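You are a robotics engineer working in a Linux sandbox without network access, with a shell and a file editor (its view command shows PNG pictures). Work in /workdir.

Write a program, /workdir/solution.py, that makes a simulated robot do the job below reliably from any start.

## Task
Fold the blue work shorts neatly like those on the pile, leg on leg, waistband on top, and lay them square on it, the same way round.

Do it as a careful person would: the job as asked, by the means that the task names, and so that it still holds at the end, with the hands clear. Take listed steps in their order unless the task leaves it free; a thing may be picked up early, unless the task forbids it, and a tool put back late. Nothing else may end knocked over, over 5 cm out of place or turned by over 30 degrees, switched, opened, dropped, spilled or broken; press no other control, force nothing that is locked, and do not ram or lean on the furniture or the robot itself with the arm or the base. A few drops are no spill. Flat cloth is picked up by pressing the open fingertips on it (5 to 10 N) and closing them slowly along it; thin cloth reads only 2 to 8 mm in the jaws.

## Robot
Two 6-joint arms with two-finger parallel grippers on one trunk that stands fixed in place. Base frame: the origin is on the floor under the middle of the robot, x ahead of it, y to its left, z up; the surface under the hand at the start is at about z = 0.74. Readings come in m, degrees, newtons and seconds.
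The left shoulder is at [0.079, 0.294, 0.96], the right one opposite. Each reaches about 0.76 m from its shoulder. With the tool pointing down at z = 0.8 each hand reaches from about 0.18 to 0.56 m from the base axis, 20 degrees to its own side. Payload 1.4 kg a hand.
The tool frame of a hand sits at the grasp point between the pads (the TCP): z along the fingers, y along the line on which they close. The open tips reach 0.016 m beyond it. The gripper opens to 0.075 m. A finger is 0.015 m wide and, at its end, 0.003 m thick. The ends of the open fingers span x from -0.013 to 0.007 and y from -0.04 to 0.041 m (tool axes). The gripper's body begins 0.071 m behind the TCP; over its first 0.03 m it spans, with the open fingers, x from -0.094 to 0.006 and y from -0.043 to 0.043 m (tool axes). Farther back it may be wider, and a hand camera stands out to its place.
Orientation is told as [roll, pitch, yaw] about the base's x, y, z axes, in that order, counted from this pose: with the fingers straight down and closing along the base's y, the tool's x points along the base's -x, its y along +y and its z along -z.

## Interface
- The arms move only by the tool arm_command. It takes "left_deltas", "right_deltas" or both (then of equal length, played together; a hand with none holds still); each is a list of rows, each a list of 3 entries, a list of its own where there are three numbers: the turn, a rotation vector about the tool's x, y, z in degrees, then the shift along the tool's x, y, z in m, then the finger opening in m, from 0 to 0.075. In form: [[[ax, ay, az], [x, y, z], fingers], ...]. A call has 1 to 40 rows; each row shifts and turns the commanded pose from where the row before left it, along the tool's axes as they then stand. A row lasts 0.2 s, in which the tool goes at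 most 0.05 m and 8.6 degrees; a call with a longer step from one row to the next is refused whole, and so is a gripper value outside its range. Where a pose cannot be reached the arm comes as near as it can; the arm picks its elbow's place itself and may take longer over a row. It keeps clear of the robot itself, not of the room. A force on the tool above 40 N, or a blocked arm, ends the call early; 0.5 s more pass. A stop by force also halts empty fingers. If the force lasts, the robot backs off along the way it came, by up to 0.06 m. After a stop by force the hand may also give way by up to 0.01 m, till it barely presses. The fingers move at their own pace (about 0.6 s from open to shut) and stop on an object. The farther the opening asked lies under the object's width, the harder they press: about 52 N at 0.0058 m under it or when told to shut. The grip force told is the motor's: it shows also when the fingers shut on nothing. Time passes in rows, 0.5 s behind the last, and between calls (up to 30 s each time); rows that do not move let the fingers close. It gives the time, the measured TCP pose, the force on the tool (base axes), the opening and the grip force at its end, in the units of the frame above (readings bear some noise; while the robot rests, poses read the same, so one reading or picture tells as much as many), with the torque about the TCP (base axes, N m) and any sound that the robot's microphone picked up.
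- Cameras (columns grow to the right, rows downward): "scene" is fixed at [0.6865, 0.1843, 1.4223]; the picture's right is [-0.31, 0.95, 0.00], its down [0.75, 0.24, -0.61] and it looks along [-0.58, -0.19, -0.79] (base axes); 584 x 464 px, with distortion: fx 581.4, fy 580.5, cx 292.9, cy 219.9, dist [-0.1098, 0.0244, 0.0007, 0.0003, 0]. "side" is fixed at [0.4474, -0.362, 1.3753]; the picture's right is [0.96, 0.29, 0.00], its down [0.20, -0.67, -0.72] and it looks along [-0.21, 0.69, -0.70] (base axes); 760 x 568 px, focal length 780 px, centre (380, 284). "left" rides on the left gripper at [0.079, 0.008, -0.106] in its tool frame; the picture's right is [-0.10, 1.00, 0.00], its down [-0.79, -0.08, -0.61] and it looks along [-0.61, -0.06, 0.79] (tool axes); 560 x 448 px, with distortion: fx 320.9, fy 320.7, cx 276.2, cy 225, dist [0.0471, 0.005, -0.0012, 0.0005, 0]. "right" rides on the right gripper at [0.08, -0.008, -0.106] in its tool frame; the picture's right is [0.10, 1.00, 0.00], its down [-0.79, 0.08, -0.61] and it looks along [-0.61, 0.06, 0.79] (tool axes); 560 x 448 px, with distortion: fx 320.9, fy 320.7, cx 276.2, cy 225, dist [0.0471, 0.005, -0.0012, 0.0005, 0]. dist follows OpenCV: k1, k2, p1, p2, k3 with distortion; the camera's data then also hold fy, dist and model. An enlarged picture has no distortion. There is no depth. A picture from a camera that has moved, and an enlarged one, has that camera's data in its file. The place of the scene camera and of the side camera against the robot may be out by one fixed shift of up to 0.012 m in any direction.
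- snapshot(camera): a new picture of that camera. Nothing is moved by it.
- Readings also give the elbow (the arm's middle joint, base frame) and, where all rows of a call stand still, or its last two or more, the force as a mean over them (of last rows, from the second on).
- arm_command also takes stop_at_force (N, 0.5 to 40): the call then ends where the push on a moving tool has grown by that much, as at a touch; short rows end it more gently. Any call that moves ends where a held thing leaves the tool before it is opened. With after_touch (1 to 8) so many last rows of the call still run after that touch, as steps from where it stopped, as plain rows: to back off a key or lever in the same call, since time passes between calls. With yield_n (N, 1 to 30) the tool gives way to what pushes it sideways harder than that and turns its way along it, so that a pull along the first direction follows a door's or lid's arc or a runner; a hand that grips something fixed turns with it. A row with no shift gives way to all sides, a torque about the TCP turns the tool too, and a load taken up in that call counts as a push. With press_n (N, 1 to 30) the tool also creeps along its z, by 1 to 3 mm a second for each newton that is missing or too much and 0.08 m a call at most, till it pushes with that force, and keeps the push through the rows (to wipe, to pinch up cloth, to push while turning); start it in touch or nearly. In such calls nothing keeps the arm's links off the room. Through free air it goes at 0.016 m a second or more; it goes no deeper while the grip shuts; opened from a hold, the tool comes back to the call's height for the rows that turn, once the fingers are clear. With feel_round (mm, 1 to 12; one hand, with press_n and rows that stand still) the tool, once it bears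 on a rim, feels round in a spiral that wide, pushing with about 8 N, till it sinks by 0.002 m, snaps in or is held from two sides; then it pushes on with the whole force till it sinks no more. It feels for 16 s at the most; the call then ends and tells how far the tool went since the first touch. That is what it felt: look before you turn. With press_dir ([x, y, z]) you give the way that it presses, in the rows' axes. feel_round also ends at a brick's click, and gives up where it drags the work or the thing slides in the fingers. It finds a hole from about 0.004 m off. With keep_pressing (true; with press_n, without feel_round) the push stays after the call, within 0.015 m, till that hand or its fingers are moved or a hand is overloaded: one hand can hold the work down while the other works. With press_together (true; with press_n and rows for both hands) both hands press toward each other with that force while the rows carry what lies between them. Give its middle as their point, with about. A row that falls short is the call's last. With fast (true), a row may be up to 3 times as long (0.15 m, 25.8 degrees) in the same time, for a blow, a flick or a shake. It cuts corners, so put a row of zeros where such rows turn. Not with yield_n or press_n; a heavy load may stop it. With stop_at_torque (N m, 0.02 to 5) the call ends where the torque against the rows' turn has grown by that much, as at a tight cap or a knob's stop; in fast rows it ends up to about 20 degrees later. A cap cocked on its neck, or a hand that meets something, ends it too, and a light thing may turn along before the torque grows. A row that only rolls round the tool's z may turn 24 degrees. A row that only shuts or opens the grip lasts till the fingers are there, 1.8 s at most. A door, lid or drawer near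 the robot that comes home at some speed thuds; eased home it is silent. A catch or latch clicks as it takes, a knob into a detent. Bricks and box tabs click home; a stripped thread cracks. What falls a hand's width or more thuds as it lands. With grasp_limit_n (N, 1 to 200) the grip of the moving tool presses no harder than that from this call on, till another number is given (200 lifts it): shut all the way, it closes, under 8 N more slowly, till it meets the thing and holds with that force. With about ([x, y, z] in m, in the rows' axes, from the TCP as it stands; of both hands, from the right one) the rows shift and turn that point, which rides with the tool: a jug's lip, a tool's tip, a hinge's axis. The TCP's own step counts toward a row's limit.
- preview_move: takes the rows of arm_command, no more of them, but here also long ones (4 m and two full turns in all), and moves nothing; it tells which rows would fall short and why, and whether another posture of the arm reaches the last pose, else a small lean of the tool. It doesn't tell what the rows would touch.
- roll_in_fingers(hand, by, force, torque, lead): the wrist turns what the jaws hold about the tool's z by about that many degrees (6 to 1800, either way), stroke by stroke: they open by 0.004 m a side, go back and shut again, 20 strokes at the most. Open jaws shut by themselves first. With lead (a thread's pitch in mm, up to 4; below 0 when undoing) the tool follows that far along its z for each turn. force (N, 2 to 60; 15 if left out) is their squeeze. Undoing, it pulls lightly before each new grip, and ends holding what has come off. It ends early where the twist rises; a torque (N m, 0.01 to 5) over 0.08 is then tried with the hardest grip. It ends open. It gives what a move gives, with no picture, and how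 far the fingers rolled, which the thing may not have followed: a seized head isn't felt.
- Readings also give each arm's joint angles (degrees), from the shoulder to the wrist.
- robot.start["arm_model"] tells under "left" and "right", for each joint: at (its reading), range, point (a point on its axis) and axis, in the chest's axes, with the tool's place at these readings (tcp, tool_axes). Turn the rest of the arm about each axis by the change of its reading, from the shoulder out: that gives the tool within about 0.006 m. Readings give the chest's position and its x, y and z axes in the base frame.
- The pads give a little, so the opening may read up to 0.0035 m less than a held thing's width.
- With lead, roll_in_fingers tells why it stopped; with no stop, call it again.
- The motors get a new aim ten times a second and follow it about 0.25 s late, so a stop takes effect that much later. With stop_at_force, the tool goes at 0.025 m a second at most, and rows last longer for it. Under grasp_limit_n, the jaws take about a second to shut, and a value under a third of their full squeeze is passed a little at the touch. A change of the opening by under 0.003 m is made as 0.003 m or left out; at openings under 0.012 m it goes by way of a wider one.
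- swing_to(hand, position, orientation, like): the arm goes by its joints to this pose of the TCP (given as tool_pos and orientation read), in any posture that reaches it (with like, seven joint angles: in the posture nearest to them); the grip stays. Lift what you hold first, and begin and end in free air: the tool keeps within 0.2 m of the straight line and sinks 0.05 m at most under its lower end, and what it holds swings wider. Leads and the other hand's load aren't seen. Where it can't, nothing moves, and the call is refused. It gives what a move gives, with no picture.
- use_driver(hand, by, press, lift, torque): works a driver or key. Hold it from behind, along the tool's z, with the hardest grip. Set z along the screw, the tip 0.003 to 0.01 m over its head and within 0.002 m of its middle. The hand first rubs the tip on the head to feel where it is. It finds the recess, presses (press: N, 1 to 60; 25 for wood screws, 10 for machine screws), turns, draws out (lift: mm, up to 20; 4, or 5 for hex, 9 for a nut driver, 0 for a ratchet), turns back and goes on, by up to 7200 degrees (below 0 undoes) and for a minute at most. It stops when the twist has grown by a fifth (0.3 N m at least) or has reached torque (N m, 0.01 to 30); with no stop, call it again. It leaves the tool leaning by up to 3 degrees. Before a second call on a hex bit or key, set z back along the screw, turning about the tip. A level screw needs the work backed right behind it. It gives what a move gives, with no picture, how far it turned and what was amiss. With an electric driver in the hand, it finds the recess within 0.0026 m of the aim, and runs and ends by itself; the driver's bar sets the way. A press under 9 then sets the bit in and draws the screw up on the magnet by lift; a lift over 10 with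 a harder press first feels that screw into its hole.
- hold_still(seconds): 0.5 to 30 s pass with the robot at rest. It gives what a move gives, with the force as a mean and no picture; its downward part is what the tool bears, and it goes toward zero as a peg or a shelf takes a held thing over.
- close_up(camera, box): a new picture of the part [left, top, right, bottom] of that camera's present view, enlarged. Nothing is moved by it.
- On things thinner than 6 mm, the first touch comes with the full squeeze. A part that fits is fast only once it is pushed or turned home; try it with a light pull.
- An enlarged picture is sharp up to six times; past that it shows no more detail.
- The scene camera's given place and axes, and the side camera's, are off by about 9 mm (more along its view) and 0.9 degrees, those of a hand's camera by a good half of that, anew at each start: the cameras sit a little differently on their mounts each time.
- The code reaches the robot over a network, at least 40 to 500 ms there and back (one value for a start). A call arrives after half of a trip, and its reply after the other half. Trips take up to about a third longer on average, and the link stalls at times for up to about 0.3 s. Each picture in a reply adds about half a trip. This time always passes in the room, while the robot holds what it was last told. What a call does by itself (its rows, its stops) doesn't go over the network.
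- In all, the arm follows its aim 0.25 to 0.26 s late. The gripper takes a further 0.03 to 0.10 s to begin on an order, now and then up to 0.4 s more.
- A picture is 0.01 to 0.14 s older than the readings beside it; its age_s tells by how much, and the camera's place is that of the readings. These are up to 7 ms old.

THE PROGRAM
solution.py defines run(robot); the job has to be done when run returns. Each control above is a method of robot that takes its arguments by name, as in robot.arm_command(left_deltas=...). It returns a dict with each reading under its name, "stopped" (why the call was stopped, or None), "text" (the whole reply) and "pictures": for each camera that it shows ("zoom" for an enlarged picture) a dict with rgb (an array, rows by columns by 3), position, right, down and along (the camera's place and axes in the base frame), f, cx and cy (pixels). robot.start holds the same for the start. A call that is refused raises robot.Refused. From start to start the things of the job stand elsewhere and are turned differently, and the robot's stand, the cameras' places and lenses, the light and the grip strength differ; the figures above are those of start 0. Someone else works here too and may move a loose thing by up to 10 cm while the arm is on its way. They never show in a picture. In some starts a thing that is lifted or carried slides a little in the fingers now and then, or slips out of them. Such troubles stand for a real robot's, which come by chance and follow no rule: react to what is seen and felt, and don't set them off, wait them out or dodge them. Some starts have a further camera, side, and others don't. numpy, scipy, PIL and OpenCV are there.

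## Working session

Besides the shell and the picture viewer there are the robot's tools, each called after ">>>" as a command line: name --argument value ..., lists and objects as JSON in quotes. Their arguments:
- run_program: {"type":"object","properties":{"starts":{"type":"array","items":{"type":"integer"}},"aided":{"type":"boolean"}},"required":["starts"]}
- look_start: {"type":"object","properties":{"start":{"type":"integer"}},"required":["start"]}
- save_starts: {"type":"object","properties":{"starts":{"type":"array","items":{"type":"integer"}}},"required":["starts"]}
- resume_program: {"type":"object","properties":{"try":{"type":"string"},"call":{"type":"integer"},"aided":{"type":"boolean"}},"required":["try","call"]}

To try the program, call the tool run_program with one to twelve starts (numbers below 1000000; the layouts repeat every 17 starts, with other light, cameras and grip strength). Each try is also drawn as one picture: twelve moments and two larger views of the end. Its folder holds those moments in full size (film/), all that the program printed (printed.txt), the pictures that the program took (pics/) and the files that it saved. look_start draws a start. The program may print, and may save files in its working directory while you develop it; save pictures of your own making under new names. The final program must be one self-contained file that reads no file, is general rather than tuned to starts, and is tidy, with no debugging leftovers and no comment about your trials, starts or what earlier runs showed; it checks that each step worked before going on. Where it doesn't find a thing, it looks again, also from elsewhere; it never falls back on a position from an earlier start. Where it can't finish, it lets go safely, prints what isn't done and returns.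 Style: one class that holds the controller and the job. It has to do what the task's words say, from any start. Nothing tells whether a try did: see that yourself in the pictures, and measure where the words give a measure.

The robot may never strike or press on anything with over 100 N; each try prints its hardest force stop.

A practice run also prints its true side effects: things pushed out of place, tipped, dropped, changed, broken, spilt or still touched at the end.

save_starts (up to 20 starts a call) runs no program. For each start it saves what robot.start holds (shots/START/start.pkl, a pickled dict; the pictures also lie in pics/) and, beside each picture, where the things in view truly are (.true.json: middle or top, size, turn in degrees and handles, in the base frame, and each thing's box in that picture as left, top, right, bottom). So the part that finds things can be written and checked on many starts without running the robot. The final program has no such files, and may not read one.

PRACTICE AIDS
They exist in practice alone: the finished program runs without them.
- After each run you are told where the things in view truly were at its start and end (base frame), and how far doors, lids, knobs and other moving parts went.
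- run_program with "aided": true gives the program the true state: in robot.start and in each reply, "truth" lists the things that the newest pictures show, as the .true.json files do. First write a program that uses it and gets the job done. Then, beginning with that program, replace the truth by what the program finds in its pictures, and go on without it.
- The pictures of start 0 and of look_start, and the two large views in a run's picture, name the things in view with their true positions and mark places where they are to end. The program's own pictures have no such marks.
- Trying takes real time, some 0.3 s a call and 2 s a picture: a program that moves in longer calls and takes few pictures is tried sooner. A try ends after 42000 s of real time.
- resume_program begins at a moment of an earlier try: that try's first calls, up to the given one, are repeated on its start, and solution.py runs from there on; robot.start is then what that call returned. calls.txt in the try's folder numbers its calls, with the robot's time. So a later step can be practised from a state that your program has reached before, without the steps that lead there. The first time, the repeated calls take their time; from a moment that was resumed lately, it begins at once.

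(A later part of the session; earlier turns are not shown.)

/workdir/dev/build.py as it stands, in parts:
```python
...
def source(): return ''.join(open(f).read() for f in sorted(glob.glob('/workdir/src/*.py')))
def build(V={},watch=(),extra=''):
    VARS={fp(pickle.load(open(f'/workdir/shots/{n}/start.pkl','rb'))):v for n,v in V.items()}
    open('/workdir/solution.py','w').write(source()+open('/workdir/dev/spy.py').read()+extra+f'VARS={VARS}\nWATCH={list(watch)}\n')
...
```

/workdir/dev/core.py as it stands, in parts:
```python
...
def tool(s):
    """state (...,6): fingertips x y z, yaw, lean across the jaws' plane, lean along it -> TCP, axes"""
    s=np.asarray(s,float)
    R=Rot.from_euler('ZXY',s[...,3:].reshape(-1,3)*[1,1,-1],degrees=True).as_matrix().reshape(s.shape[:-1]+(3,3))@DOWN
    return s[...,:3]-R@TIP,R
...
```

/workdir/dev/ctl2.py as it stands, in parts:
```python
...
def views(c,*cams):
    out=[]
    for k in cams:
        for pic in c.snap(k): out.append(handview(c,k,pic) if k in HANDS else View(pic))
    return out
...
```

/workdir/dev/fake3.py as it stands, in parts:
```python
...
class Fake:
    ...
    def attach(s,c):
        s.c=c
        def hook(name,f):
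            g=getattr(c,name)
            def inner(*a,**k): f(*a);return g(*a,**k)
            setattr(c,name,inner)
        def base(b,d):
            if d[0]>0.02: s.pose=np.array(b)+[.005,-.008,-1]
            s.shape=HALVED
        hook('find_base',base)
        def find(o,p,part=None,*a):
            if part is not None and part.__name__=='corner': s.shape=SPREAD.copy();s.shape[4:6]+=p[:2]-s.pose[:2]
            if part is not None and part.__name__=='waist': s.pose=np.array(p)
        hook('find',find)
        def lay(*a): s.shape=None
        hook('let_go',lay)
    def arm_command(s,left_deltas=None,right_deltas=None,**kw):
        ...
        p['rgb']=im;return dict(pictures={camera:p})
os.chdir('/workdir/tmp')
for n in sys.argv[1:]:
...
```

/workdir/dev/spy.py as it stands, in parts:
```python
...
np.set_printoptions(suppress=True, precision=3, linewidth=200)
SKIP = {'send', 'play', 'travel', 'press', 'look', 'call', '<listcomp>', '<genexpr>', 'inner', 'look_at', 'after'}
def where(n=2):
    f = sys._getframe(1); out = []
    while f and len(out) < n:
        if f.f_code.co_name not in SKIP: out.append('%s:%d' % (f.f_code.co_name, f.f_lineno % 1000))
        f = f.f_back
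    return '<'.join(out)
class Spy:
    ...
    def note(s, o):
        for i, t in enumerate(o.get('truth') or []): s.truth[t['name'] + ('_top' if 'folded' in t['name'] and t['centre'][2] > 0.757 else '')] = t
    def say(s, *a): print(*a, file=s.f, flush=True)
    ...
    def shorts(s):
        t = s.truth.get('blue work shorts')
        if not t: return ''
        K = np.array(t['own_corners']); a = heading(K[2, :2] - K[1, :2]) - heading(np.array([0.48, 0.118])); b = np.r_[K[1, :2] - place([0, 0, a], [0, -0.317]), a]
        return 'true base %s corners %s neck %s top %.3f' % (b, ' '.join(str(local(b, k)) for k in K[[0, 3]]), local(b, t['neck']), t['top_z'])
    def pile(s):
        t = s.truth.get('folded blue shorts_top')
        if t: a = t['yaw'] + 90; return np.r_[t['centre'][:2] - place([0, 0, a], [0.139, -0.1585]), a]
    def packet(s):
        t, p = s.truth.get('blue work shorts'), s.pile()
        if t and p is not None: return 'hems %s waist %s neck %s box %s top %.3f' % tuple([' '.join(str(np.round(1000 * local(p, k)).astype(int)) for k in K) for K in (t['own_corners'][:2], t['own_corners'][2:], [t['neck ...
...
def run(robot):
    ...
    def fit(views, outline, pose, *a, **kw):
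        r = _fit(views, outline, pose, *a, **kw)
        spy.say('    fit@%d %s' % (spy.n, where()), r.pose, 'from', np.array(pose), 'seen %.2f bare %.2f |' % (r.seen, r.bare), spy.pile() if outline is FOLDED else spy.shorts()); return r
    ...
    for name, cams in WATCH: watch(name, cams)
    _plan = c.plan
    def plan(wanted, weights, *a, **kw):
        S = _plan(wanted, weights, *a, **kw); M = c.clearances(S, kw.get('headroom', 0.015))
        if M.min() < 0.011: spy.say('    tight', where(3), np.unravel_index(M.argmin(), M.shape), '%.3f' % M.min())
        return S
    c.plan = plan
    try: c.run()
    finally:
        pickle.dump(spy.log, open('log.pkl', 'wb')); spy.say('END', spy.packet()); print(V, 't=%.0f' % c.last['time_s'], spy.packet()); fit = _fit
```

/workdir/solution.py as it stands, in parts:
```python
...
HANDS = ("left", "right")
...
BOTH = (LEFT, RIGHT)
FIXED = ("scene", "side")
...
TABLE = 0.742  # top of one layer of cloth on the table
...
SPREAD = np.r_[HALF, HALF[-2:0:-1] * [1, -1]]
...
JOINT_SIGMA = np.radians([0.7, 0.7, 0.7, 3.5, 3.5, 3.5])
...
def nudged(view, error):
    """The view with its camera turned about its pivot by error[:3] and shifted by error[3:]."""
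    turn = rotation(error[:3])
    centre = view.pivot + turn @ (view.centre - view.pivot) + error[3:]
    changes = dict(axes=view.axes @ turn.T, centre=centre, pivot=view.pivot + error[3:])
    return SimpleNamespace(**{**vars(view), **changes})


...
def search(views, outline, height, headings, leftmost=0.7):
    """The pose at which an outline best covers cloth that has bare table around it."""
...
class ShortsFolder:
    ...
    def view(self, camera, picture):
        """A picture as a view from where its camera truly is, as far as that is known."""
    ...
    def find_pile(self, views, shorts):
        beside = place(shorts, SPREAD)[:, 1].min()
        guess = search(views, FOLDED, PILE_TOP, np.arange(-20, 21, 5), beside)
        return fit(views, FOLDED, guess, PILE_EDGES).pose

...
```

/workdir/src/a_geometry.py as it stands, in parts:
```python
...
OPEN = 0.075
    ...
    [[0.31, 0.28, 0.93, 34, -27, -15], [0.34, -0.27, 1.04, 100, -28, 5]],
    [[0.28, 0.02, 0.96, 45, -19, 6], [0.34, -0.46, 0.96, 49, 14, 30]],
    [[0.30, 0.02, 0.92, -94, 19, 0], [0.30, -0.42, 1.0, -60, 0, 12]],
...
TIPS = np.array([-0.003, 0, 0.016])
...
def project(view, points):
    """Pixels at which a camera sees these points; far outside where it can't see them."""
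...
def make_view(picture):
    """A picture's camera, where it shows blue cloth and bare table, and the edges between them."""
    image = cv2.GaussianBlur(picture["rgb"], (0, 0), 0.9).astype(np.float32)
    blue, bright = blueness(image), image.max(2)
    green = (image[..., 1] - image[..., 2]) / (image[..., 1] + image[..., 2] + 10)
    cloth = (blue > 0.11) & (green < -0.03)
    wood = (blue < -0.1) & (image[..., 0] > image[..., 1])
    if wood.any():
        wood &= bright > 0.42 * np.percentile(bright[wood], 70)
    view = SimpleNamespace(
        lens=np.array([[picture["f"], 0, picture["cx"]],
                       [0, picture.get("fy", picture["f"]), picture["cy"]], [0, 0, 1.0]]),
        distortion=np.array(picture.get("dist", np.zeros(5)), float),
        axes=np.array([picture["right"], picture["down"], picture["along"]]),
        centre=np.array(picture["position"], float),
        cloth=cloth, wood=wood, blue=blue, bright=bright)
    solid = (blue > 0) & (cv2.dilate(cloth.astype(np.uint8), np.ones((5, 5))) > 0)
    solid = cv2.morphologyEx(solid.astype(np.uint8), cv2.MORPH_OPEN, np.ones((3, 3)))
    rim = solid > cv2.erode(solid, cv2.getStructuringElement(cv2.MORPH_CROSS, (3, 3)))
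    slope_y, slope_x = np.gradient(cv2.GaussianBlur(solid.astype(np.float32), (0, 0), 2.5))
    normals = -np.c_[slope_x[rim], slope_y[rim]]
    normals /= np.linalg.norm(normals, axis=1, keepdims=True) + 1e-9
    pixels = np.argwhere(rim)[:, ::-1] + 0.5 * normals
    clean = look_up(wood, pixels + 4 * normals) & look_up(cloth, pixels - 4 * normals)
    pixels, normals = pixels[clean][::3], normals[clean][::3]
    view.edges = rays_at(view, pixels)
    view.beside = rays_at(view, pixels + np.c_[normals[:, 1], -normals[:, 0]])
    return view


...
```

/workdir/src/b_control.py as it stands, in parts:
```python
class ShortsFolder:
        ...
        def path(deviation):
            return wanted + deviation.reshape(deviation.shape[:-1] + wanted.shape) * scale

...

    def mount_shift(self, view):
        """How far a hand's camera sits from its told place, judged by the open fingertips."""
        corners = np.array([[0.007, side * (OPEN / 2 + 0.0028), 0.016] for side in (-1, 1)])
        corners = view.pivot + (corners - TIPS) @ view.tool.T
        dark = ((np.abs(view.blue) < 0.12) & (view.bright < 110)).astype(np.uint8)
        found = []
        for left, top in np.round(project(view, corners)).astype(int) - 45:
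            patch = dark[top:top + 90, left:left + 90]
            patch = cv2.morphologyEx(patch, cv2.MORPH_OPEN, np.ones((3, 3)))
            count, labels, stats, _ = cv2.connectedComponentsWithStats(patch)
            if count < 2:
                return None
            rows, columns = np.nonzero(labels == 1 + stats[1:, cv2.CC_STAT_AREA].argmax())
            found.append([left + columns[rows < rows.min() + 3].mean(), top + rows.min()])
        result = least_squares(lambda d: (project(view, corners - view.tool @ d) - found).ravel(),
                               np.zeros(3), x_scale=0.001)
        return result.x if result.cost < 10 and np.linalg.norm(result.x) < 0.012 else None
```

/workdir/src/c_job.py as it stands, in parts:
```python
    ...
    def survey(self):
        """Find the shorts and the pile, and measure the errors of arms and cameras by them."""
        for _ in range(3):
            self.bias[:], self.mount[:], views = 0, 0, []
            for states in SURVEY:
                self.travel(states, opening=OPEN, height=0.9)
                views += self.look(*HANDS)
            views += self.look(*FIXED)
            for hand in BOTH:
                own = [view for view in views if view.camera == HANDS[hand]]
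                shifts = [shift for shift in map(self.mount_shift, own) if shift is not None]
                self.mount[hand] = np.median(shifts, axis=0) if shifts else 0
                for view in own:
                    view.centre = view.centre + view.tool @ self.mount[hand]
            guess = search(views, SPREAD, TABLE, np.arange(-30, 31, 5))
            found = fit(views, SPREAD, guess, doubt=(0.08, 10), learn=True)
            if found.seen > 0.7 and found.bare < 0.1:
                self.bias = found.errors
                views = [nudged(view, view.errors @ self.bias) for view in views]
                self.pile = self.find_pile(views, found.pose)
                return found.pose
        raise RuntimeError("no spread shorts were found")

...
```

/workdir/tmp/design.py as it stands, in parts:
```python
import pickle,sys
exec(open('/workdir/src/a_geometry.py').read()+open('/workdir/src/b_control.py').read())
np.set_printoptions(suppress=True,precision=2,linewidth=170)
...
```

```bash
cd /workdir && sed -i "s/SKIP = {'send',/SKIP = {'arm_command', 'snapshot', 'fit', 'plan', 'plan_hands', '<lambda>', 'send',/; s/'%s:%d' % (f.f_code.co_name, f.f_lineno % 1000)/f.f_code.co_name/; s/np.unravel_index(M.argmin(), M.shape)/[int(i) for i in np.unravel_index(M.argmin(), M.shape)]/" dev/spy.py && sed -i 's/\[0.34, -0.46, 0.96, 49, 14, 30\]/[0.37, -0.44, 0.93, 49, 14, 34]/' src/a_geometry.py && python3 -c "import sys;sys.path.insert(0,'dev');from build import *;build()" && mkdir -p tmp2 && sed -i "s#os.chdir('/workdir/tmp')#os.makedirs('/workdir/tmp/f%s'%sys.argv[1],exist_ok=True);os.chdir('/workdir/tmp/f%s'%sys.argv[1])#" dev/fake3.py && rmdir tmp2 && (OMP_NUM_THREADS=1 python3 dev/fake3.py 0 1 2 3 5 6 7 8 > tmp/o1.txt 2>&1 & OMP_NUM_THREADS=1 python3 dev/fake3.py 9 10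 11 12 13 14 15 16 > tmp/o2.txt 2>&1; wait) ; cat tmp/o1.txt tmp/o2.txt | cut -c1-150
```

```text
{} t=138 None
0 cpu 17 tip err [4.8   0.509 1.818 1.04  0.632 0.099] pile err [-0.003 -0.     0.142]
     landing (array([ 0.273, -0.259,  1.786]), array([-0., -0.]))
{} t=135 None
1 cpu 15 tip err [2.301 2.096 0.966 0.957 0.395 0.021] pile err [-0.002  0.001 -0.291]
    tight landing<fold_onto_pile<run [0, 9] 0.008
     landing (array([ 0.239, -0.39 , -3.323]), array([-0.038, -0.065]))
{} t=129 None
2 cpu 16 tip err [2.728 1.528 1.606 0.908 0.286 0.013] pile err [ 0.004 -0.001  0.32 ]
     landing (array([ 0.238, -0.343, -2.54 ]), array([-0., -0.]))
{} t=129 None
3 cpu 17 tip err [1.125 3.608 1.55  0.577 0.097 0.07 ] pile err [ 0.003 -0.     0.298]
     landing (array([ 0.259, -0.341, -4.674]), array([-0., -0.]))
{} t=138 None
5 cpu 16 tip err [4.825 1.149 0.952 0.336 0.186 0.086] pile err [ 0.002  0.001 -0.108]
    tight survey<run<run [0, 3] 0.009
     landing (array([ 0.195, -0.253,  3.552]), array([-0., -0.]))
{} t=139 None
6 cpu 14 tip err [8.518 3.415 2.344 0.682 0.522 0.105] pile err [-0.007  0.003 -0.108]
     landing (array([ 0.279, -0.262,  0.35 ]), array([-0., -0.]))
{} t=138 None
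7 cpu 13 tip err [3.966 6.271 0.627 0.449 0.102 0.081] pile err [0.001 0.004 0.496]
     landing (array([ 0.264, -0.248,  1.997]), array([-0., -0.]))
{} t=138 None
8 cpu 12 tip err [3.402 5.568 1.156 0.518 0.244 0.073] pile err [-0.001 -0.003 -0.309]
     landing (array([ 0.282, -0.297, -2.385]), array([-0., -0.]))
{} t=139 None
9 cpu 16 tip err [3.464 3.274 1.555 0.294 0.091 0.107] pile err [-0.004  0.003 -0.277]
     landing (array([ 0.249, -0.264,  4.166]), array([-0., -0.]))
{} t=139 None
10 cpu 17 tip err [4.834 1.11  1.211 0.269 0.123 0.075] pile err [-0.002  0.001  0.031]
     landing (array([ 0.257, -0.266,  5.503]), array([-0., -0.]))
{} t=129 None
11 cpu 14 tip err [1.667 1.028 1.191 0.836 0.448 0.043] pile err [-0.001  0.002 -0.029]
     landing (array([ 0.266, -0.338, -4.486]), array([-0., -0.]))
{} t=130 None
12 cpu 12 tip err [2.201 1.302 1.328 0.791 0.585 0.045] pile err [0.001 0.001 0.071]
     landing (array([ 0.25 , -0.393, -2.919]), array([-0., -0.]))
{} t=133 None
13 cpu 14 tip err [1.97  3.111 0.435 0.436 0.129 0.059] pile err [ 0.002 -0.002  0.105]
     landing (array([ 0.278, -0.423,  2.706]), array([-0.019, -0.041]))
{} t=132 None
14 cpu 14 tip err [4.048 6.074 2.431 0.335 0.084 0.104] pile err [-0.    -0.004  0.004]
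     landing (array([ 0.242, -0.393,  3.422]), array([-0.007, -0.013]))
{} t=129 None
15 cpu 14 tip err [4.906 2.899 0.904 0.167 0.113 0.081] pile err [-0.002  0.003  0.039]
     landing (array([ 0.183, -0.359,  2.351]), array([-0., -0.]))
{} t=130 None
16 cpu 11 tip err [2.048 6.179 0.569 0.561 0.136 0.046] pile err [-0.002  0.007 -0.341]
     landing (array([ 0.202, -0.342,  0.462]), array([-0., -0.]))
```

```bash
cd /workdir && python3 - <<'E'
import sys;sys.path.insert(0,'dev');from build import *
A,B,C=(0.2,),(0.33,0.2),(0.2,0.33,0.09)
V={0:dict(STROKES=B,STROKE_GAP=0.003),2:dict(STROKES=A,STROKE_GAP=0.003),7:dict(STROKES=C,STROKE_GAP=0.003),5:dict(STROKES=B,STROKE_GAP=0.007),
6:dict(STROKES=A,STROKE_GAP=0.007),11:dict(STROKES=B,STROKE_GAP=0),14:dict(STROKES=A,STROKE_GAP=0),15:dict(STROKES=C,STROKE_GAP=0.005),
4:dict(STROKES=B,STROKE_GAP=0.004,TOW=-120),13:dict(STROKES=A,STROKE_GAP=0.002,TOW=-100),1:dict(STROKES=B,STROKE_GAP=0.002,TOW=-135),8:dict(STROKES=C,STROKE_GAP=0)}
for n in (0,6,14,4): V[n].update(WAIST_SPOT=0.455,WAIST_YAW=-5)
for n in (7,15,13): V[n].update(WAIST_SPOT=0.39,WAIST_YAW=-22)
build(V,[('let_go',('scene','side','left','right')),('rise',('right','scene','side')),('keep_hold',('scene','side'))])
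E
```

```text
(no output)
```

>>> run_program --starts '[0,2,7,5,6,11,14,15,4,13,1,8]' --aided true

```text
start 0: the program crashed; ended at 0 s after 0 calls; force stops 0; side effects: none; picture: runs/014_start0/film.png
truly, at the start (base frame, m): blue work shorts middle [0.433, 0.09, 0.743], its own corners (two of the hem, then the upper outer ends) [[0.195, 0.407, 0.746], [0.195, -0.227, 0.746], [0.675, -0.108, 0.747], [0.674, 0.285, 0.751]], the middle of its top edge [0.675, 0.09, 0.742], 100% lying open; yellow duster middle [0.342, 0.558, 0.756], its own corners [[0.371, 0.53, 0.743], [0.343, 0.424, 0.741], [0.267, 0.576, 0.766], [0.403, 0.657, 0.741]], 28% lying open; folded blue shorts middle [0.419, -0.413, 0.764], turned -84.0 degrees; folded blue shorts middle [0.424, -0.407, 0.748], turned -87.0 degrees
truly, at the end (base frame, m): blue work shorts middle [0.433, 0.09, 0.743], its own corners (two of the hem, then the upper outer ends) [[0.195, 0.407, 0.746], [0.195, -0.227, 0.746], [0.675, -0.108, 0.747], [0.674, 0.285, 0.751]], the middle of its top edge [0.675, 0.09, 0.742], 100% lying open; yellow duster middle [0.342, 0.558, 0.756], its own corners [[0.371, 0.53, 0.743], [0.343, 0.424, 0.741], [0.267, 0.576, 0.766], [0.403, 0.657, 0.741]], 28% lying open; folded blue shorts middle [0.419, -0.413, 0.764], turned -84.0 degrees; folded blue shorts middle [0.424, -0.407, 0.748], turned -87.0 degrees
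Traceback (most recent call last):
  File "solution.py", line 987, in run
    if hasattr(robot, 'attach'): robot.attach(c)
                                 ~~~~~~~~~~~~^^^
TypeError: Robot.__getattr__.<locals>.call() takes 0 positional arguments but 1 was given

start 2: the program crashed; ended at 0 s after 0 calls; force stops 0; side effects: none; picture: runs/014_start2/film.png
truly, at the start (base frame, m): blue work shorts middle [0.433, -0.01, 0.743], its own corners (two of the hem, then the upper outer ends) [[0.195, 0.307, 0.746], [0.195, -0.327, 0.746], [0.675, -0.208, 0.747], [0.674, 0.185, 0.751]], the middle of its top edge [0.675, -0.01, 0.742], 100% lying open; folded blue shorts middle [0.365, -0.507, 0.764], turned -89.0 degrees; folded blue shorts middle [0.37, -0.5, 0.748], turned -92.0 degrees
truly, at the end (base frame, m): blue work shorts middle [0.433, -0.01, 0.743], its own corners (two of the hem, then the upper outer ends) [[0.195, 0.307, 0.746], [0.195, -0.327, 0.746], [0.675, -0.208, 0.747], [0.674, 0.185, 0.751]], the middle of its top edge [0.675, -0.01, 0.742], 100% lying open; folded blue shorts middle [0.365, -0.507, 0.764], turned -89.0 degrees; folded blue shorts middle [0.37, -0.5, 0.748], turned -92.0 degrees
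Traceback (most recent call last):
  File "solution.py", line 987, in run
    if hasattr(robot, 'attach'): robot.attach(c)
                                 ~~~~~~~~~~~~^^^
TypeError: Robot.__getattr__.<locals>.call() takes 0 positional arguments but 1 was given

start 7: the program crashed; ended at 0 s after 0 calls; force stops 0; side effects: none; picture: runs/014_start7/film.png
truly, at the start (base frame, m): blue work shorts middle [0.433, 0.09, 0.743], its own corners (two of the hem, then the upper outer ends) [[0.195, 0.407, 0.746], [0.195, -0.227, 0.746], [0.675, -0.108, 0.747], [0.674, 0.285, 0.751]], the middle of its top edge [0.675, 0.09, 0.742], 100% lying open; folded blue shorts middle [0.407, -0.406, 0.764], turned -89.0 degrees; folded blue shorts middle [0.412, -0.4, 0.748], turned -91.0 degrees; yellow duster middle [0.342, 0.558, 0.756], its own corners [[0.371, 0.53, 0.743], [0.343, 0.424, 0.741], [0.268, 0.576, 0.766], [0.403, 0.657, 0.741]], 28% lying open
truly, at the end (base frame, m): blue work shorts middle [0.433, 0.09, 0.743], its own corners (two of the hem, then the upper outer ends) [[0.195, 0.407, 0.746], [0.195, -0.227, 0.746], [0.675, -0.108, 0.747], [0.674, 0.285, 0.751]], the middle of its top edge [0.675, 0.09, 0.742], 100% lying open; folded blue shorts middle [0.407, -0.406, 0.764], turned -89.0 degrees; folded blue shorts middle [0.412, -0.4, 0.748], turned -91.0 degrees; yellow duster middle [0.342, 0.558, 0.756], its own corners [[0.371, 0.53, 0.743], [0.343, 0.424, 0.741], [0.268, 0.576, 0.766], [0.403, 0.657, 0.741]], 28% lying open
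Traceback (most recent call last):
  File "solution.py", line 987, in run
    if hasattr(robot, 'attach'): robot.attach(c)
                                 ~~~~~~~~~~~~^^^
TypeError: Robot.__getattr__.<locals>.call() takes 0 positional arguments but 1 was given

start 5: the program crashed; ended at 0 s after 0 calls; force stops 0; side effects: none; picture: runs/014_start5/film.png
truly, at the start (base frame, m): blue work shorts middle [0.433, 0.09, 0.743], its own corners (two of the hem, then the upper outer ends) [[0.195, 0.407, 0.746], [0.195, -0.227, 0.746], [0.675, -0.108, 0.747], [0.674, 0.285, 0.751]], the middle of its top edge [0.675, 0.09, 0.742], 100% lying open; folded blue shorts middle [0.342, -0.403, 0.764], turned -84.0 degrees; folded blue shorts middle [0.347, -0.396, 0.748], turned -87.0 degrees; yellow duster middle [0.342, 0.558, 0.756], its own corners [[0.371, 0.53, 0.743], [0.343, 0.424, 0.741], [0.267, 0.576, 0.766], [0.403, 0.657, 0.741]], 28% lying open
truly, at the end (base frame, m): blue work shorts middle [0.433, 0.09, 0.743], its own corners (two of the hem, then the upper outer ends) [[0.195, 0.407, 0.746], [0.195, -0.227, 0.746], [0.675, -0.108, 0.747], [0.674, 0.285, 0.751]], the middle of its top edge [0.675, 0.09, 0.742], 100% lying open; folded blue shorts middle [0.342, -0.403, 0.764], turned -84.0 degrees; folded blue shorts middle [0.347, -0.396, 0.748], turned -87.0 degrees; yellow duster middle [0.342, 0.558, 0.756], its own corners [[0.371, 0.53, 0.743], [0.343, 0.424, 0.741], [0.267, 0.576, 0.766], [0.403, 0.657, 0.741]], 28% lying open
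Traceback (most recent call last):
  File "solution.py", line 987, in run
    if hasattr(robot, 'attach'): robot.attach(c)
                                 ~~~~~~~~~~~~^^^
TypeError: Robot.__getattr__.<locals>.call() takes 0 positional arguments but 1 was given

start 6: the program crashed; ended at 0 s after 0 calls; force stops 0; side effects: none; picture: runs/014_start6/film.png
truly, at the start (base frame, m): blue work shorts middle [0.533, 0.09, 0.743], its own corners (two of the hem, then the upper outer ends) [[0.295, 0.407, 0.746], [0.295, -0.227, 0.746], [0.775, -0.108, 0.747], [0.774, 0.285, 0.751]], the middle of its top edge [0.775, 0.09, 0.742], 100% lying open; folded blue shorts middle [0.426, -0.422, 0.764], turned -90.0 degrees; folded blue shorts middle [0.432, -0.416, 0.748], turned -93.0 degrees
truly, at the end (base frame, m): blue work shorts middle [0.533, 0.09, 0.743], its own corners (two of the hem, then the upper outer ends) [[0.295, 0.407, 0.746], [0.295, -0.227, 0.746], [0.775, -0.108, 0.747], [0.774, 0.285, 0.751]], the middle of its top edge [0.775, 0.09, 0.742], 100% lying open; folded blue shorts middle [0.426, -0.422, 0.764], turned -90.0 degrees; folded blue shorts middle [0.432, -0.416, 0.748], turned -93.0 degrees
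Traceback (most recent call last):
  File "solution.py", line 987, in run
    if hasattr(robot, 'attach'): robot.attach(c)
                                 ~~~~~~~~~~~~^^^
TypeError: Robot.__getattr__.<locals>.call() takes 0 positional arguments but 1 was given

start 11: the program crashed; ended at 0 s after 0 calls; force stops 0; side effects: none; picture: runs/014_start11/film.png
truly, at the start (base frame, m): blue work shorts middle [0.433, -0.01, 0.743], its own corners (two of the hem, then the upper outer ends) [[0.195, 0.307, 0.746], [0.195, -0.327, 0.746], [0.675, -0.208, 0.747], [0.674, 0.185, 0.751]], the middle of its top edge [0.675, -0.01, 0.742], 100% lying open; yellow duster middle [0.342, 0.458, 0.756], its own corners [[0.371, 0.43, 0.743], [0.343, 0.324, 0.741], [0.268, 0.476, 0.766], [0.403, 0.557, 0.741]], 28% lying open; folded blue shorts middle [0.394, -0.508, 0.764], turned -94.0 degrees; folded blue shorts middle [0.4, -0.502, 0.748], turned -97.0 degrees
truly, at the end (base frame, m): blue work shorts middle [0.433, -0.01, 0.743], its own corners (two of the hem, then the upper outer ends) [[0.195, 0.307, 0.746], [0.195, -0.327, 0.746], [0.675, -0.208, 0.747], [0.674, 0.185, 0.751]], the middle of its top edge [0.675, -0.01, 0.742], 100% lying open; yellow duster middle [0.342, 0.458, 0.756], its own corners [[0.371, 0.43, 0.743], [0.343, 0.324, 0.741], [0.268, 0.476, 0.766], [0.403, 0.557, 0.741]], 28% lying open; folded blue shorts middle [0.394, -0.508, 0.764], turned -94.0 degrees; folded blue shorts middle [0.4, -0.502, 0.748], turned -97.0 degrees
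Traceback (most recent call last):
  File "solution.py", line 987, in run
    if hasattr(robot, 'attach'): robot.attach(c)
                                 ~~~~~~~~~~~~^^^
TypeError: Robot.__getattr__.<locals>.call() takes 0 positional arguments but 1 was given

start 14: the program crashed; ended at 0 s after 0 calls; force stops 0; side effects: none; picture: runs/014_start14/film.png
truly, at the start (base frame, m): blue work shorts middle [0.433, -0.06, 0.743], its own corners (two of the hem, then the upper outer ends) [[0.195, 0.257, 0.746], [0.195, -0.377, 0.746], [0.675, -0.258, 0.747], [0.674, 0.135, 0.751]], the middle of its top edge [0.675, -0.06, 0.742], 100% lying open; yellow duster middle [0.342, 0.408, 0.756], its own corners [[0.371, 0.38, 0.743], [0.343, 0.274, 0.741], [0.267, 0.426, 0.766], [0.403, 0.507, 0.741]], 28% lying open; folded blue shorts middle [0.383, -0.551, 0.764], turned -85.0 degrees; folded blue shorts middle [0.387, -0.544, 0.748], turned -87.0 degrees
truly, at the end (base frame, m): blue work shorts middle [0.433, -0.06, 0.743], its own corners (two of the hem, then the upper outer ends) [[0.195, 0.257, 0.746], [0.195, -0.377, 0.746], [0.675, -0.258, 0.747], [0.674, 0.135, 0.751]], the middle of its top edge [0.675, -0.06, 0.742], 100% lying open; yellow duster middle [0.342, 0.408, 0.756], its own corners [[0.371, 0.38, 0.743], [0.343, 0.274, 0.741], [0.267, 0.426, 0.766], [0.403, 0.507, 0.741]], 28% lying open; folded blue shorts middle [0.383, -0.551, 0.764], turned -85.0 degrees; folded blue shorts middle [0.387, -0.544, 0.748], turned -87.0 degrees
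Traceback (most recent call last):
  File "solution.py", line 987, in run
    if hasattr(robot, 'attach'): robot.attach(c)
                                 ~~~~~~~~~~~~^^^
TypeError: Robot.__getattr__.<locals>.call() takes 0 positional arguments but 1 was given

start 15: the program crashed; ended at 0 s after 0 calls; force stops 0; side effects: none; picture: runs/014_start15/film.png
truly, at the start (base frame, m): blue work shorts middle [0.433, -0.01, 0.743], its own corners (two of the hem, then the upper outer ends) [[0.195, 0.307, 0.746], [0.195, -0.327, 0.746], [0.675, -0.208, 0.747], [0.674, 0.185, 0.751]], the middle of its top edge [0.675, -0.01, 0.742], 100% lying open; yellow duster middle [0.342, 0.458, 0.756], its own corners [[0.371, 0.43, 0.743], [0.343, 0.324, 0.741], [0.268, 0.476, 0.766], [0.403, 0.557, 0.741]], 28% lying open; folded blue shorts middle [0.33, -0.514, 0.764], turned -93.0 degrees; folded blue shorts middle [0.336, -0.509, 0.748], turned -96.0 degrees
truly, at the end (base frame, m): blue work shorts middle [0.433, -0.01, 0.743], its own corners (two of the hem, then the upper outer ends) [[0.195, 0.307, 0.746], [0.195, -0.327, 0.746], [0.675, -0.208, 0.747], [0.674, 0.185, 0.751]], the middle of its top edge [0.675, -0.01, 0.742], 100% lying open; yellow duster middle [0.342, 0.458, 0.756], its own corners [[0.371, 0.43, 0.743], [0.343, 0.324, 0.741], [0.268, 0.476, 0.766], [0.403, 0.557, 0.741]], 28% lying open; folded blue shorts middle [0.33, -0.514, 0.764], turned -93.0 degrees; folded blue shorts middle [0.336, -0.509, 0.748], turned -96.0 degrees
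Traceback (most recent call last):
  File "solution.py", line 987, in run
    if hasattr(robot, 'attach'): robot.attach(c)
                                 ~~~~~~~~~~~~^^^
TypeError: Robot.__getattr__.<locals>.call() takes 0 positional arguments but 1 was given

start 4: the program crashed; ended at 0 s after 0 calls; force stops 0; side effects: none; picture: runs/014_start4/film.png
truly, at the start (base frame, m): blue work shorts middle [0.433, -0.11, 0.743], its own corners (two of the hem, then the upper outer ends) [[0.195, 0.207, 0.746], [0.195, -0.427, 0.746], [0.675, -0.308, 0.747], [0.674, 0.085, 0.751]], the middle of its top edge [0.675, -0.11, 0.742], 100% lying open; yellow duster middle [0.342, 0.358, 0.756], its own corners [[0.371, 0.33, 0.743], [0.343, 0.224, 0.741], [0.268, 0.376, 0.766], [0.403, 0.457, 0.741]], 28% lying open; folded blue shorts middle [0.406, -0.617, 0.764], turned -92.0 degrees; folded blue shorts middle [0.411, -0.611, 0.748], turned -94.0 degrees
truly, at the end (base frame, m): blue work shorts middle [0.433, -0.11, 0.743], its own corners (two of the hem, then the upper outer ends) [[0.195, 0.207, 0.746], [0.195, -0.427, 0.746], [0.675, -0.308, 0.747], [0.674, 0.085, 0.751]], the middle of its top edge [0.675, -0.11, 0.742], 100% lying open; yellow duster middle [0.342, 0.358, 0.756], its own corners [[0.371, 0.33, 0.743], [0.343, 0.224, 0.741], [0.268, 0.376, 0.766], [0.403, 0.457, 0.741]], 28% lying open; folded blue shorts middle [0.406, -0.617, 0.764], turned -92.0 degrees; folded blue shorts middle [0.411, -0.611, 0.748], turned -94.0 degrees
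Traceback (most recent call last):
  File "solution.py", line 987, in run
    if hasattr(robot, 'attach'): robot.attach(c)
                                 ~~~~~~~~~~~~^^^
TypeError: Robot.__getattr__.<locals>.call() takes 0 positional arguments but 1 was given

start 13: the program crashed; ended at 0 s after 0 calls; force stops 0; side effects: none; picture: runs/014_start13/film.png
truly, at the start (base frame, m): blue work shorts middle [0.483, -0.11, 0.743], its own corners (two of the hem, then the upper outer ends) [[0.245, 0.207, 0.746], [0.245, -0.427, 0.746], [0.725, -0.308, 0.747], [0.724, 0.085, 0.751]], the middle of its top edge [0.725, -0.11, 0.742], 100% lying open; yellow duster middle [0.392, 0.358, 0.756], its own corners [[0.421, 0.33, 0.743], [0.393, 0.224, 0.741], [0.318, 0.376, 0.766], [0.453, 0.457, 0.741]], 28% lying open
truly, at the end (base frame, m): blue work shorts middle [0.483, -0.11, 0.743], its own corners (two of the hem, then the upper outer ends) [[0.245, 0.207, 0.746], [0.245, -0.427, 0.746], [0.725, -0.308, 0.747], [0.724, 0.085, 0.751]], the middle of its top edge [0.725, -0.11, 0.742], 100% lying open; yellow duster middle [0.392, 0.358, 0.756], its own corners [[0.421, 0.33, 0.743], [0.393, 0.224, 0.741], [0.318, 0.376, 0.766], [0.453, 0.457, 0.741]], 28% lying open
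Traceback (most recent call last):
  File "solution.py", line 987, in run
    if hasattr(robot, 'attach'): robot.attach(c)
                                 ~~~~~~~~~~~~^^^
TypeError: Robot.__getattr__.<locals>.call() takes 0 positional arguments but 1 was given

start 1: the program crashed; ended at 0 s after 0 calls; force stops 0; side effects: none; picture: runs/014_start1/film.png
truly, at the start (base frame, m): blue work shorts middle [0.433, -0.11, 0.743], its own corners (two of the hem, then the upper outer ends) [[0.195, 0.207, 0.746], [0.195, -0.427, 0.746], [0.675, -0.308, 0.747], [0.674, 0.085, 0.751]], the middle of its top edge [0.675, -0.11, 0.742], 100% lying open; yellow duster middle [0.342, 0.358, 0.756], its own corners [[0.371, 0.33, 0.743], [0.343, 0.224, 0.741], [0.268, 0.376, 0.766], [0.403, 0.457, 0.741]], 28% lying open; folded blue shorts middle [0.328, -0.615, 0.764], turned -89.0 degrees; folded blue shorts middle [0.333, -0.609, 0.748], turned -91.0 degrees
truly, at the end (base frame, m): blue work shorts middle [0.433, -0.11, 0.743], its own corners (two of the hem, then the upper outer ends) [[0.195, 0.207, 0.746], [0.195, -0.427, 0.746], [0.675, -0.308, 0.747], [0.674, 0.085, 0.751]], the middle of its top edge [0.675, -0.11, 0.742], 100% lying open; yellow duster middle [0.342, 0.358, 0.756], its own corners [[0.371, 0.33, 0.743], [0.343, 0.224, 0.741], [0.268, 0.376, 0.766], [0.403, 0.457, 0.741]], 28% lying open; folded blue shorts middle [0.328, -0.615, 0.764], turned -89.0 degrees; folded blue shorts middle [0.333, -0.609, 0.748], turned -91.0 degrees
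Traceback (most recent call last):
  File "solution.py", line 987, in run
    if hasattr(robot, 'attach'): robot.attach(c)
                                 ~~~~~~~~~~~~^^^
TypeError: Robot.__getattr__.<locals>.call() takes 0 positional arguments but 1 was given

start 8: the program crashed; ended at 0 s after 0 calls; force stops 0; side effects: none; picture: runs/014_start8/film.png
truly, at the start (base frame, m): blue work shorts middle [0.433, 0.04, 0.743], its own corners (two of the hem, then the upper outer ends) [[0.195, 0.357, 0.746], [0.195, -0.277, 0.746], [0.675, -0.158, 0.747], [0.674, 0.235, 0.751]], the middle of its top edge [0.675, 0.04, 0.742], 100% lying open; yellow duster middle [0.342, 0.508, 0.756], its own corners [[0.371, 0.48, 0.743], [0.343, 0.374, 0.741], [0.268, 0.526, 0.766], [0.403, 0.607, 0.741]], 28% lying open; folded blue shorts middle [0.416, -0.457, 0.764], turned -93.0 degrees; folded blue shorts middle [0.422, -0.451, 0.748], turned -95.0 degrees
truly, at the end (base frame, m): blue work shorts middle [0.433, 0.04, 0.743], its own corners (two of the hem, then the upper outer ends) [[0.195, 0.357, 0.746], [0.195, -0.277, 0.746], [0.675, -0.158, 0.747], [0.674, 0.235, 0.751]], the middle of its top edge [0.675, 0.04, 0.742], 100% lying open; yellow duster middle [0.342, 0.508, 0.756], its own corners [[0.371, 0.48, 0.743], [0.343, 0.374, 0.741], [0.268, 0.526, 0.766], [0.403, 0.607, 0.741]], 28% lying open; folded blue shorts middle [0.416, -0.457, 0.764], turned -93.0 degrees; folded blue shorts middle [0.422, -0.451, 0.748], turned -95.0 degrees
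Traceback (most recent call last):
  File "solution.py", line 987, in run
    if hasattr(robot, 'attach'): robot.attach(c)
                                 ~~~~~~~~~~~~^^^
TypeError: Robot.__getattr__.<locals>.call() takes 0 positional arguments but 1 was given
```

```bash
cd /workdir && rm -rf runs/014_* && python3 - <<'E'
s=open('dev/spy.py').read()
s=s.replace("if hasattr(robot, 'attach'):","if type(robot).__name__ == 'Fake':")
s=s.replace("    finally:\n        pickle.dump","    except Exception:\n        import traceback; spy.say(traceback.format_exc()); print('EXC', traceback.format_exc()[-200:])\n    finally:\n        pickle.dump")
open('dev/spy.py','w').write(s)
open('dev/v1.py','w').write('''import sys;sys.path.insert(0,'dev');from build import *
A,B,C=(0.2,),(0.33,0.2),(0.2,0.33,0.09)
V={0:dict(STROKES=B,STROKE_GAP=0.003),2:dict(STROKES=A,STROKE_GAP=0.003),7:dict(STROKES=C,STROKE_GAP=0.003),5:dict(STROKES=B,STROKE_GAP=0.007),
6:dict(STROKES=A,STROKE_GAP=0.007),11:dict(STROKES=B,STROKE_GAP=0),14:dict(STROKES=A,STROKE_GAP=0),15:dict(STROKES=C,STROKE_GAP=0.005),
4:dict(STROKES=B,STROKE_GAP=0.004,TOW=-120),13:dict(STROKES=A,STROKE_GAP=0.002,TOW=-100),1:dict(STROKES=B,STROKE_GAP=0.002,TOW=-135),8:dict(STROKES=C,STROKE_GAP=0)}
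for n in (0,6,14,4): V[n].update(WAIST_SPOT=0.455,WAIST_YAW=-5)
for n in (7,15,13): V[n].update(WAIST_SPOT=0.39,WAIST_YAW=-22)
build(V,[('let_go',('scene','side','left','right')),('rise',('right','scene','side')),('keep_hold',('scene','side'))])
''')
E
python3 dev/v1.py
python3 - <<'E'
# exercise the truth-dependent logging and the calibration fit on real pictures before spending a batch
import pickle,glob,numpy as np,os
os.chdir('/workdir/tmp');exec(open('/workdir/solution.py').read())
for n in (6,9,11,14,15,7):
    L=pickle.load(open(f'/workdir/runs/013_start{n}/log.pkl','rb'))
    class R: start=pickle.load(open(f'/workdir/shots/{n}/start.pkl','rb'));Refused=Exception
    sp=Spy(R);c=sp.c=ShortsFolder(R)
    for e in L: sp.note(e)
    out=[]
    for sub in (L[:10],L[10:20]):
        c.bias[:]=0;c.mount[:]=0;V=[]
        for e in sub: c.last=e['read'];V.append(c.view(e['cam'],e['pic']))
        V+=[c.view(k,R.start['pictures'][k]) for k in FIXED if k in R.start['pictures']]
        for hand in BOTH:
            own=[v for v in V if v.camera==HANDS[hand]];sh=[s for s in map(c.mount_shift,own) if s is not None];c.mount[hand]=np.median(sh,0) if sh else 0;out.append(len(sh))
            for v in own: v.centre=v.centre+v.tool@c.mount[hand]
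        g=search(V,SPREAD,TABLE,np.arange(-30,31,5));f=fit(V,SPREAD,g,doubt=(0.08,10),learn=True)
        V=[nudged(v,v.errors@f.errors) for v in V]
        print(n,f.pose,'%.2f %.2f'%(f.seen,f.bare),np.degrees(f.errors[:24].reshape(2,12)[:,:6]*JOINT_SIGMA)[:,3:].round(1).ravel(),(1000*c.mount).round().ravel(),out[-2:],c.find_pile(V,f.pose))
    print('   ',sp.shorts()[:32],sp.pile(),len(sp.packet()))
E
```

```text
6 [0.294 0.093 0.124] 1.00 0.00 [-7.4  0.5 -4.1 -0.3 -0.3 -0.7] [ 9. -3.  1.  3.  1. -3.] [5, 4] [ 0.287 -0.259 -1.341]
6 [0.294 0.094 0.146] 1.00 0.00 [-7.5  0.4 -4.1 -0.4 -0.5 -0.8] [ 9. -2. -0.  2.  1. -2.] [4, 5] [ 0.285 -0.26  -0.903]
    true base [0.294 0.09  0.113] co [ 0.287 -0.263  0.   ] 115
9 [0.243 0.094 0.637] 0.99 0.22 [ 2.1 -2.3  1.3  2.2 -0.3  0.7] [0. 0. 0. 0. 0. 0.] [0, 0] [ 0.252 -0.264  4.362]
9 [0.244 0.091 0.756] 0.88 0.04 [ 2.4 -2.3  0.5  1.6 -0.1  0.7] [ 1.  0.  7.  7. -6. -6.] [1, 1] [ 0.257 -0.264  3.73 ]
    true base [0.244 0.09  0.113] co [ 0.252 -0.268  5.   ] 115
11 [ 0.197 -0.011  0.043] 1.00 0.00 [ 0.8 -0.1  2.5  2.3 -2.1  3.5] [  0.   0.   0. -10.  -1.   6.] [0, 5] [ 0.274 -0.337 -4.907]
11 [ 0.194 -0.014  0.182] 1.00 0.00 [ 1.1  0.3  2.7  2.7 -1.9  3.3] [ 0.  0.  0. -9. -1.  6.] [0, 5] [ 0.26  -0.335 -5.551]
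    true base [ 0.194 -0.01   0.113] [ 0.266 -0.34  -4.   ] 123
14 [ 0.195 -0.06  -0.351] 0.99 0.00 [1.2 0.6 1.6 3.8 0.4 1.5] [ 5. -1. -9. -0. -0.  1.] [1, 5] [ 0.223 -0.405  4.048]
14 [ 0.195 -0.06  -0.239] 1.00 0.00 [1.2 0.3 1.6 3.9 0.4 1.7] [ 6. -1. -8.  0. -0.  2.] [2, 5] [ 0.222 -0.404  3.601]
    true base [ 0.194 -0.06   0.113] [ 0.231 -0.405  5.   ] 119
15 [ 0.194 -0.01   0.233] 0.90 0.00 [-1.1 -1.7 -1.1  1.  -0.  -0.9] [ 0.  0.  0.  1. -0. -4.] [0, 3] [ 0.197 -0.338 -6.845]
15 [ 0.193 -0.011 -0.268] 0.97 0.05 [-0.8 -0.8 -1.   1.5  0.8 -0.6] [ 0.  0.  0.  2. -0. -4.] [0, 4] [ 0.2   -0.349 -5.255]
    true base [ 0.194 -0.01   0.113] [ 0.199 -0.348 -3.   ] 115
7 [ 0.193  0.09  -0.296] 1.00 0.00 [-0.5  0.6 -1.2 -0.8  1.4 -0.3] [-1. -2. -3.  7.  0. -0.] [2, 4] [ 0.254 -0.253 -0.286]
7 [ 0.193  0.091 -0.525] 1.00 0.04 [-1.2  1.5 -1.3 -0.8  1.5 -0.3] [-0. -1. -1.  7.  0. -1.] [2, 4] [ 0.263 -0.251 -1.091]
    true base [0.194 0.09  0.113] co [ 0.265 -0.25   1.   ] 119
```

```bash
cd /workdir && cat > tmp/t1.py <<'E'
import pickle,glob,numpy as np,os,sys
sys.path.insert(0,'/workdir/dev');from build import source
exec(source());np.set_printoptions(suppress=True,precision=1,linewidth=200)
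def tipsof(views):
    view=views[0];corners=np.array([[0.007, side * (OPEN / 2 + 0.0028), 0.016] for side in (-1, 1)]);corners=view.pivot+(corners-TIPS)@view.tool.T
    comp=np.sort([v.bright for v in views],0)[-2];found=[];ims=[]
    for left,top in np.round(project(view,corners)).astype(int)-55:
        patch=comp[top:top+110,left:left+110].astype(np.uint8)
        dark=np.median(np.sort(patch.ravel())[:300]);ground=np.percentile(patch[:25],15)
        m=(patch<(dark+ground)/2).astype(np.uint8);m=cv2.morphologyEx(m,cv2.MORPH_OPEN,np.ones((3,3)))
        count,labels,stats,_=cv2.connectedComponentsWithStats(m);rows,columns=np.nonzero(labels==1+stats[1:,4].argmax())
        p=[columns[rows<rows.min()+3].mean(),rows.min()];found.append([left+p[0],top+p[1]])
        im=cv2.cvtColor(patch,cv2.COLOR_GRAY2BGR);im[m>0,0]=160;cv2.circle(im,(int(p[0]),int(p[1])),3,(0,0,255),1);ims.append(im)
    r=least_squares(lambda d:(project(view,corners-view.tool@d)-found).ravel(),np.zeros(3),x_scale=0.001)
    return r.x*1000,r.cost,np.hstack(ims)
rows=[]
for n in (6,9,11,14,15,7):
    L=pickle.load(open(f'/workdir/runs/013_start{n}/log.pkl','rb'))
    class R: start=pickle.load(open(f'/workdir/shots/{n}/start.pkl','rb'))
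    c=ShortsFolder(R);row=[]
    for h in HANDS:
        V=[]
        for e in L:
            if e['cam']==h: c.last=e['read'];V.append(c.view(h,e['pic']))
        r=[tipsof(V[i:i+5]) for i in(0,5,9)];print(n,h,*['%s %.1f'%a[:2] for a in r]);row+=[a[2] for a in r[:2]]
    rows.append(np.hstack(row))
cv2.imwrite('tmp/a.png',np.vstack(rows))
E
python3 tmp/t1.py
```

```text
6 left [ 8.7 -2.7  0.7] 0.2 [ 9.8 -2.3  0.2] 0.0 [ 9.6 -2.6  0.3] 0.5
6 right [ 1.7  0.9 -2.5] 0.0 [ 1.7  0.6 -2.1] 0.0 [ 2.3  0.7 -2.4] 0.0
9 left [0.8 0.7 8.1] 0.4 [0.9 0.9 7.8] 0.1 [ 0.8 -0.7  7.7] 0.9
9 right [  8.1  -5.5 -11.7] 0.0 [  7.7  -5.5 -11.6] 0.0 [  7.3  -5.  -12.1] 0.1
11 left [ 14.9  -1.  -10.2] 0.0 [ 13.5  -1.  -10.4] 0.1 [ 13.4  -1.  -10.3] 0.1
11 right [-9.7 -0.4  5.8] 2.1 [-9.5 -1.   5.9] 2.3 [-10.1  -1.    5.4] 1.1
14 left [ 5.7 -0.4 -9. ] 0.1 [ 5.4 -1.1 -8.6] 0.0 [ 5.5 -0.8 -9.2] 0.1
14 right [ 0.1 -0.1  1.4] 0.1 [-0.5  0.   1.1] 0.1 [-0.   0.1  1.4] 0.0
15 left [ 6.7  4.3 -2.6] 0.0 [ 6.   4.2 -2.2] 0.1 [ 6.5  3.3 -2.4] 0.1
15 right [ 1.3 -0.  -3.8] 0.3 [ 1.6 -0.8 -4.2] 0.4 [ 1.6 -0.3 -4.5] 0.0
7 left [-1.3 -2.2 -3.6] 1.6 [-1.8 -2.2 -3.8] 1.6 [-2.4 -2.6 -3.3] 0.6
7 right [ 7.   0.1 -1.2] 0.0 [ 7.7 -0.2 -1.3] 0.1 [ 6.8  0.7 -1.4] 0.0
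```

View /workdir/tmp/a.png

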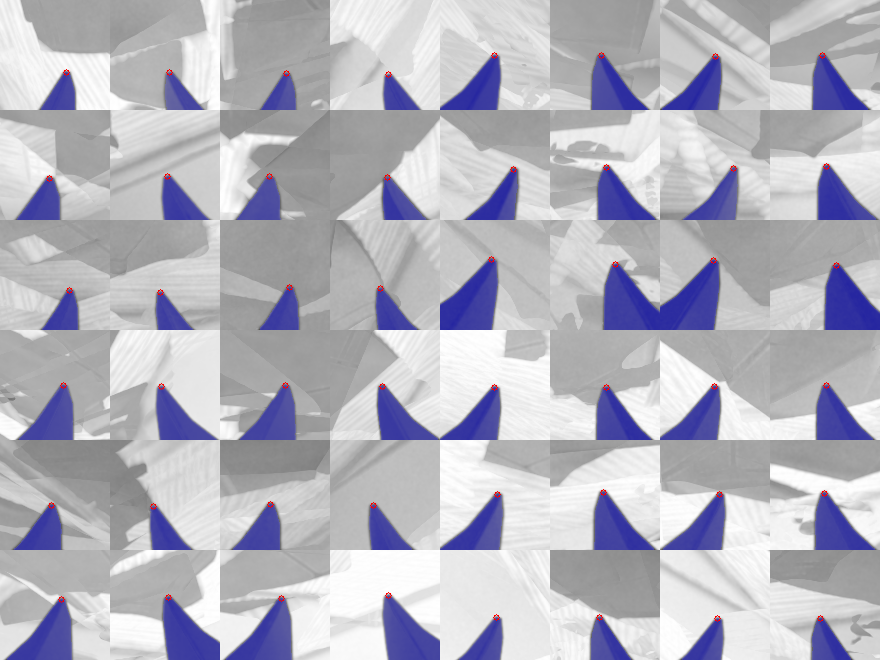

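```bash
cd /workdir && python3 - <<'E'
b=open('src/b_control.py').read()
i=b.index("    def mount_shift(")
b=b[:i]+'''    def mount_shift(self, views):
        """How far a hand's camera sits from its told place, judged by the open fingertips."""
        view = views[0]
        corners = np.array([[0.007, side * (OPEN / 2 + 0.0028), 0.016] for side in (-1, 1)])
        corners = view.pivot + (corners - TIPS) @ view.tool.T
        # Only the fingers are dark in all the pictures.
        bright = np.sort([each.bright for each in views], axis=0)[-2]
        found = []
        for left, top in np.round(project(view, corners)).astype(int) - 60:
            patch = bright[top:top + 120, left:left + 120]
            dark = patch < (np.percentile(patch, 1) + np.percentile(patch[:20], 15)) / 2
            dark = cv2.morphologyEx(dark.astype(np.uint8), cv2.MORPH_OPEN, np.ones((3, 3)))
            count, labels, stats, _ = cv2.connectedComponentsWithStats(dark)
            if count < 2:
                return np.zeros(3)
            rows, columns = np.nonzero(labels == 1 + stats[1:, cv2.CC_STAT_AREA].argmax())
            found.append([left + columns[rows < rows.min() + 3].mean(), top + rows.min()])
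        result = least_squares(lambda d: (project(view, corners - view.tool @ d) - found).ravel(),
                               np.zeros(3), x_scale=0.001)
        return result.x if result.cost < 15 and np.linalg.norm(result.x) < 0.03 else np.zeros(3)

'''
b=b.replace("blue=blue, ","")
open('src/b_control.py','w').write(b)
c=open('src/c_job.py').read()
c=c.replace('''                shifts = [shift for shift in map(self.mount_shift, own) if shift is not None]
                self.mount[hand] = np.median(shifts, axis=0) if shifts else 0
''','''                self.mount[hand] = self.mount_shift(own)
''')
open('src/c_job.py','w').write(c)
a=open('src/a_geometry.py').read()
a=a.replace("cloth=cloth, wood=wood, blue=blue, bright=bright)","cloth=cloth, wood=wood, bright=bright, rgb=picture[\"rgb\"])")
open('src/a_geometry.py','w').write(a)
f=open('dev/fake3.py').read()
f=f.replace("        hook('let_go',lay)","        hook('let_go',lay);c.mount_shift=lambda v:np.zeros(3)")
open('dev/fake3.py','w').write(f)
E
python3 dev/v1.py && OMP_NUM_THREADS=1 python3 dev/fake3.py 7 8 | cut -c1-200
```

```text
{'STROKES': (0.2, 0.33, 0.09), 'STROKE_GAP': 0.003, 'WAIST_SPOT': 0.39, 'WAIST_YAW': -22} t=144 None
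7 cpu 18 tip err [4.285 6.234 0.929 0.449 0.102 0.081] pile err [0.001 0.004 0.485]
     landing (array([ 0.265, -0.248,  1.986]), array([-0., -0.]))
{'STROKES': (0.2, 0.33, 0.09), 'STROKE_GAP': 0} t=146 None
8 cpu 17 tip err [3.402 5.769 1.156 0.518 0.244 0.073] pile err [-0.001 -0.003 -0.309]
     landing (array([ 0.282, -0.297, -2.385]), array([-0., -0.]))
```

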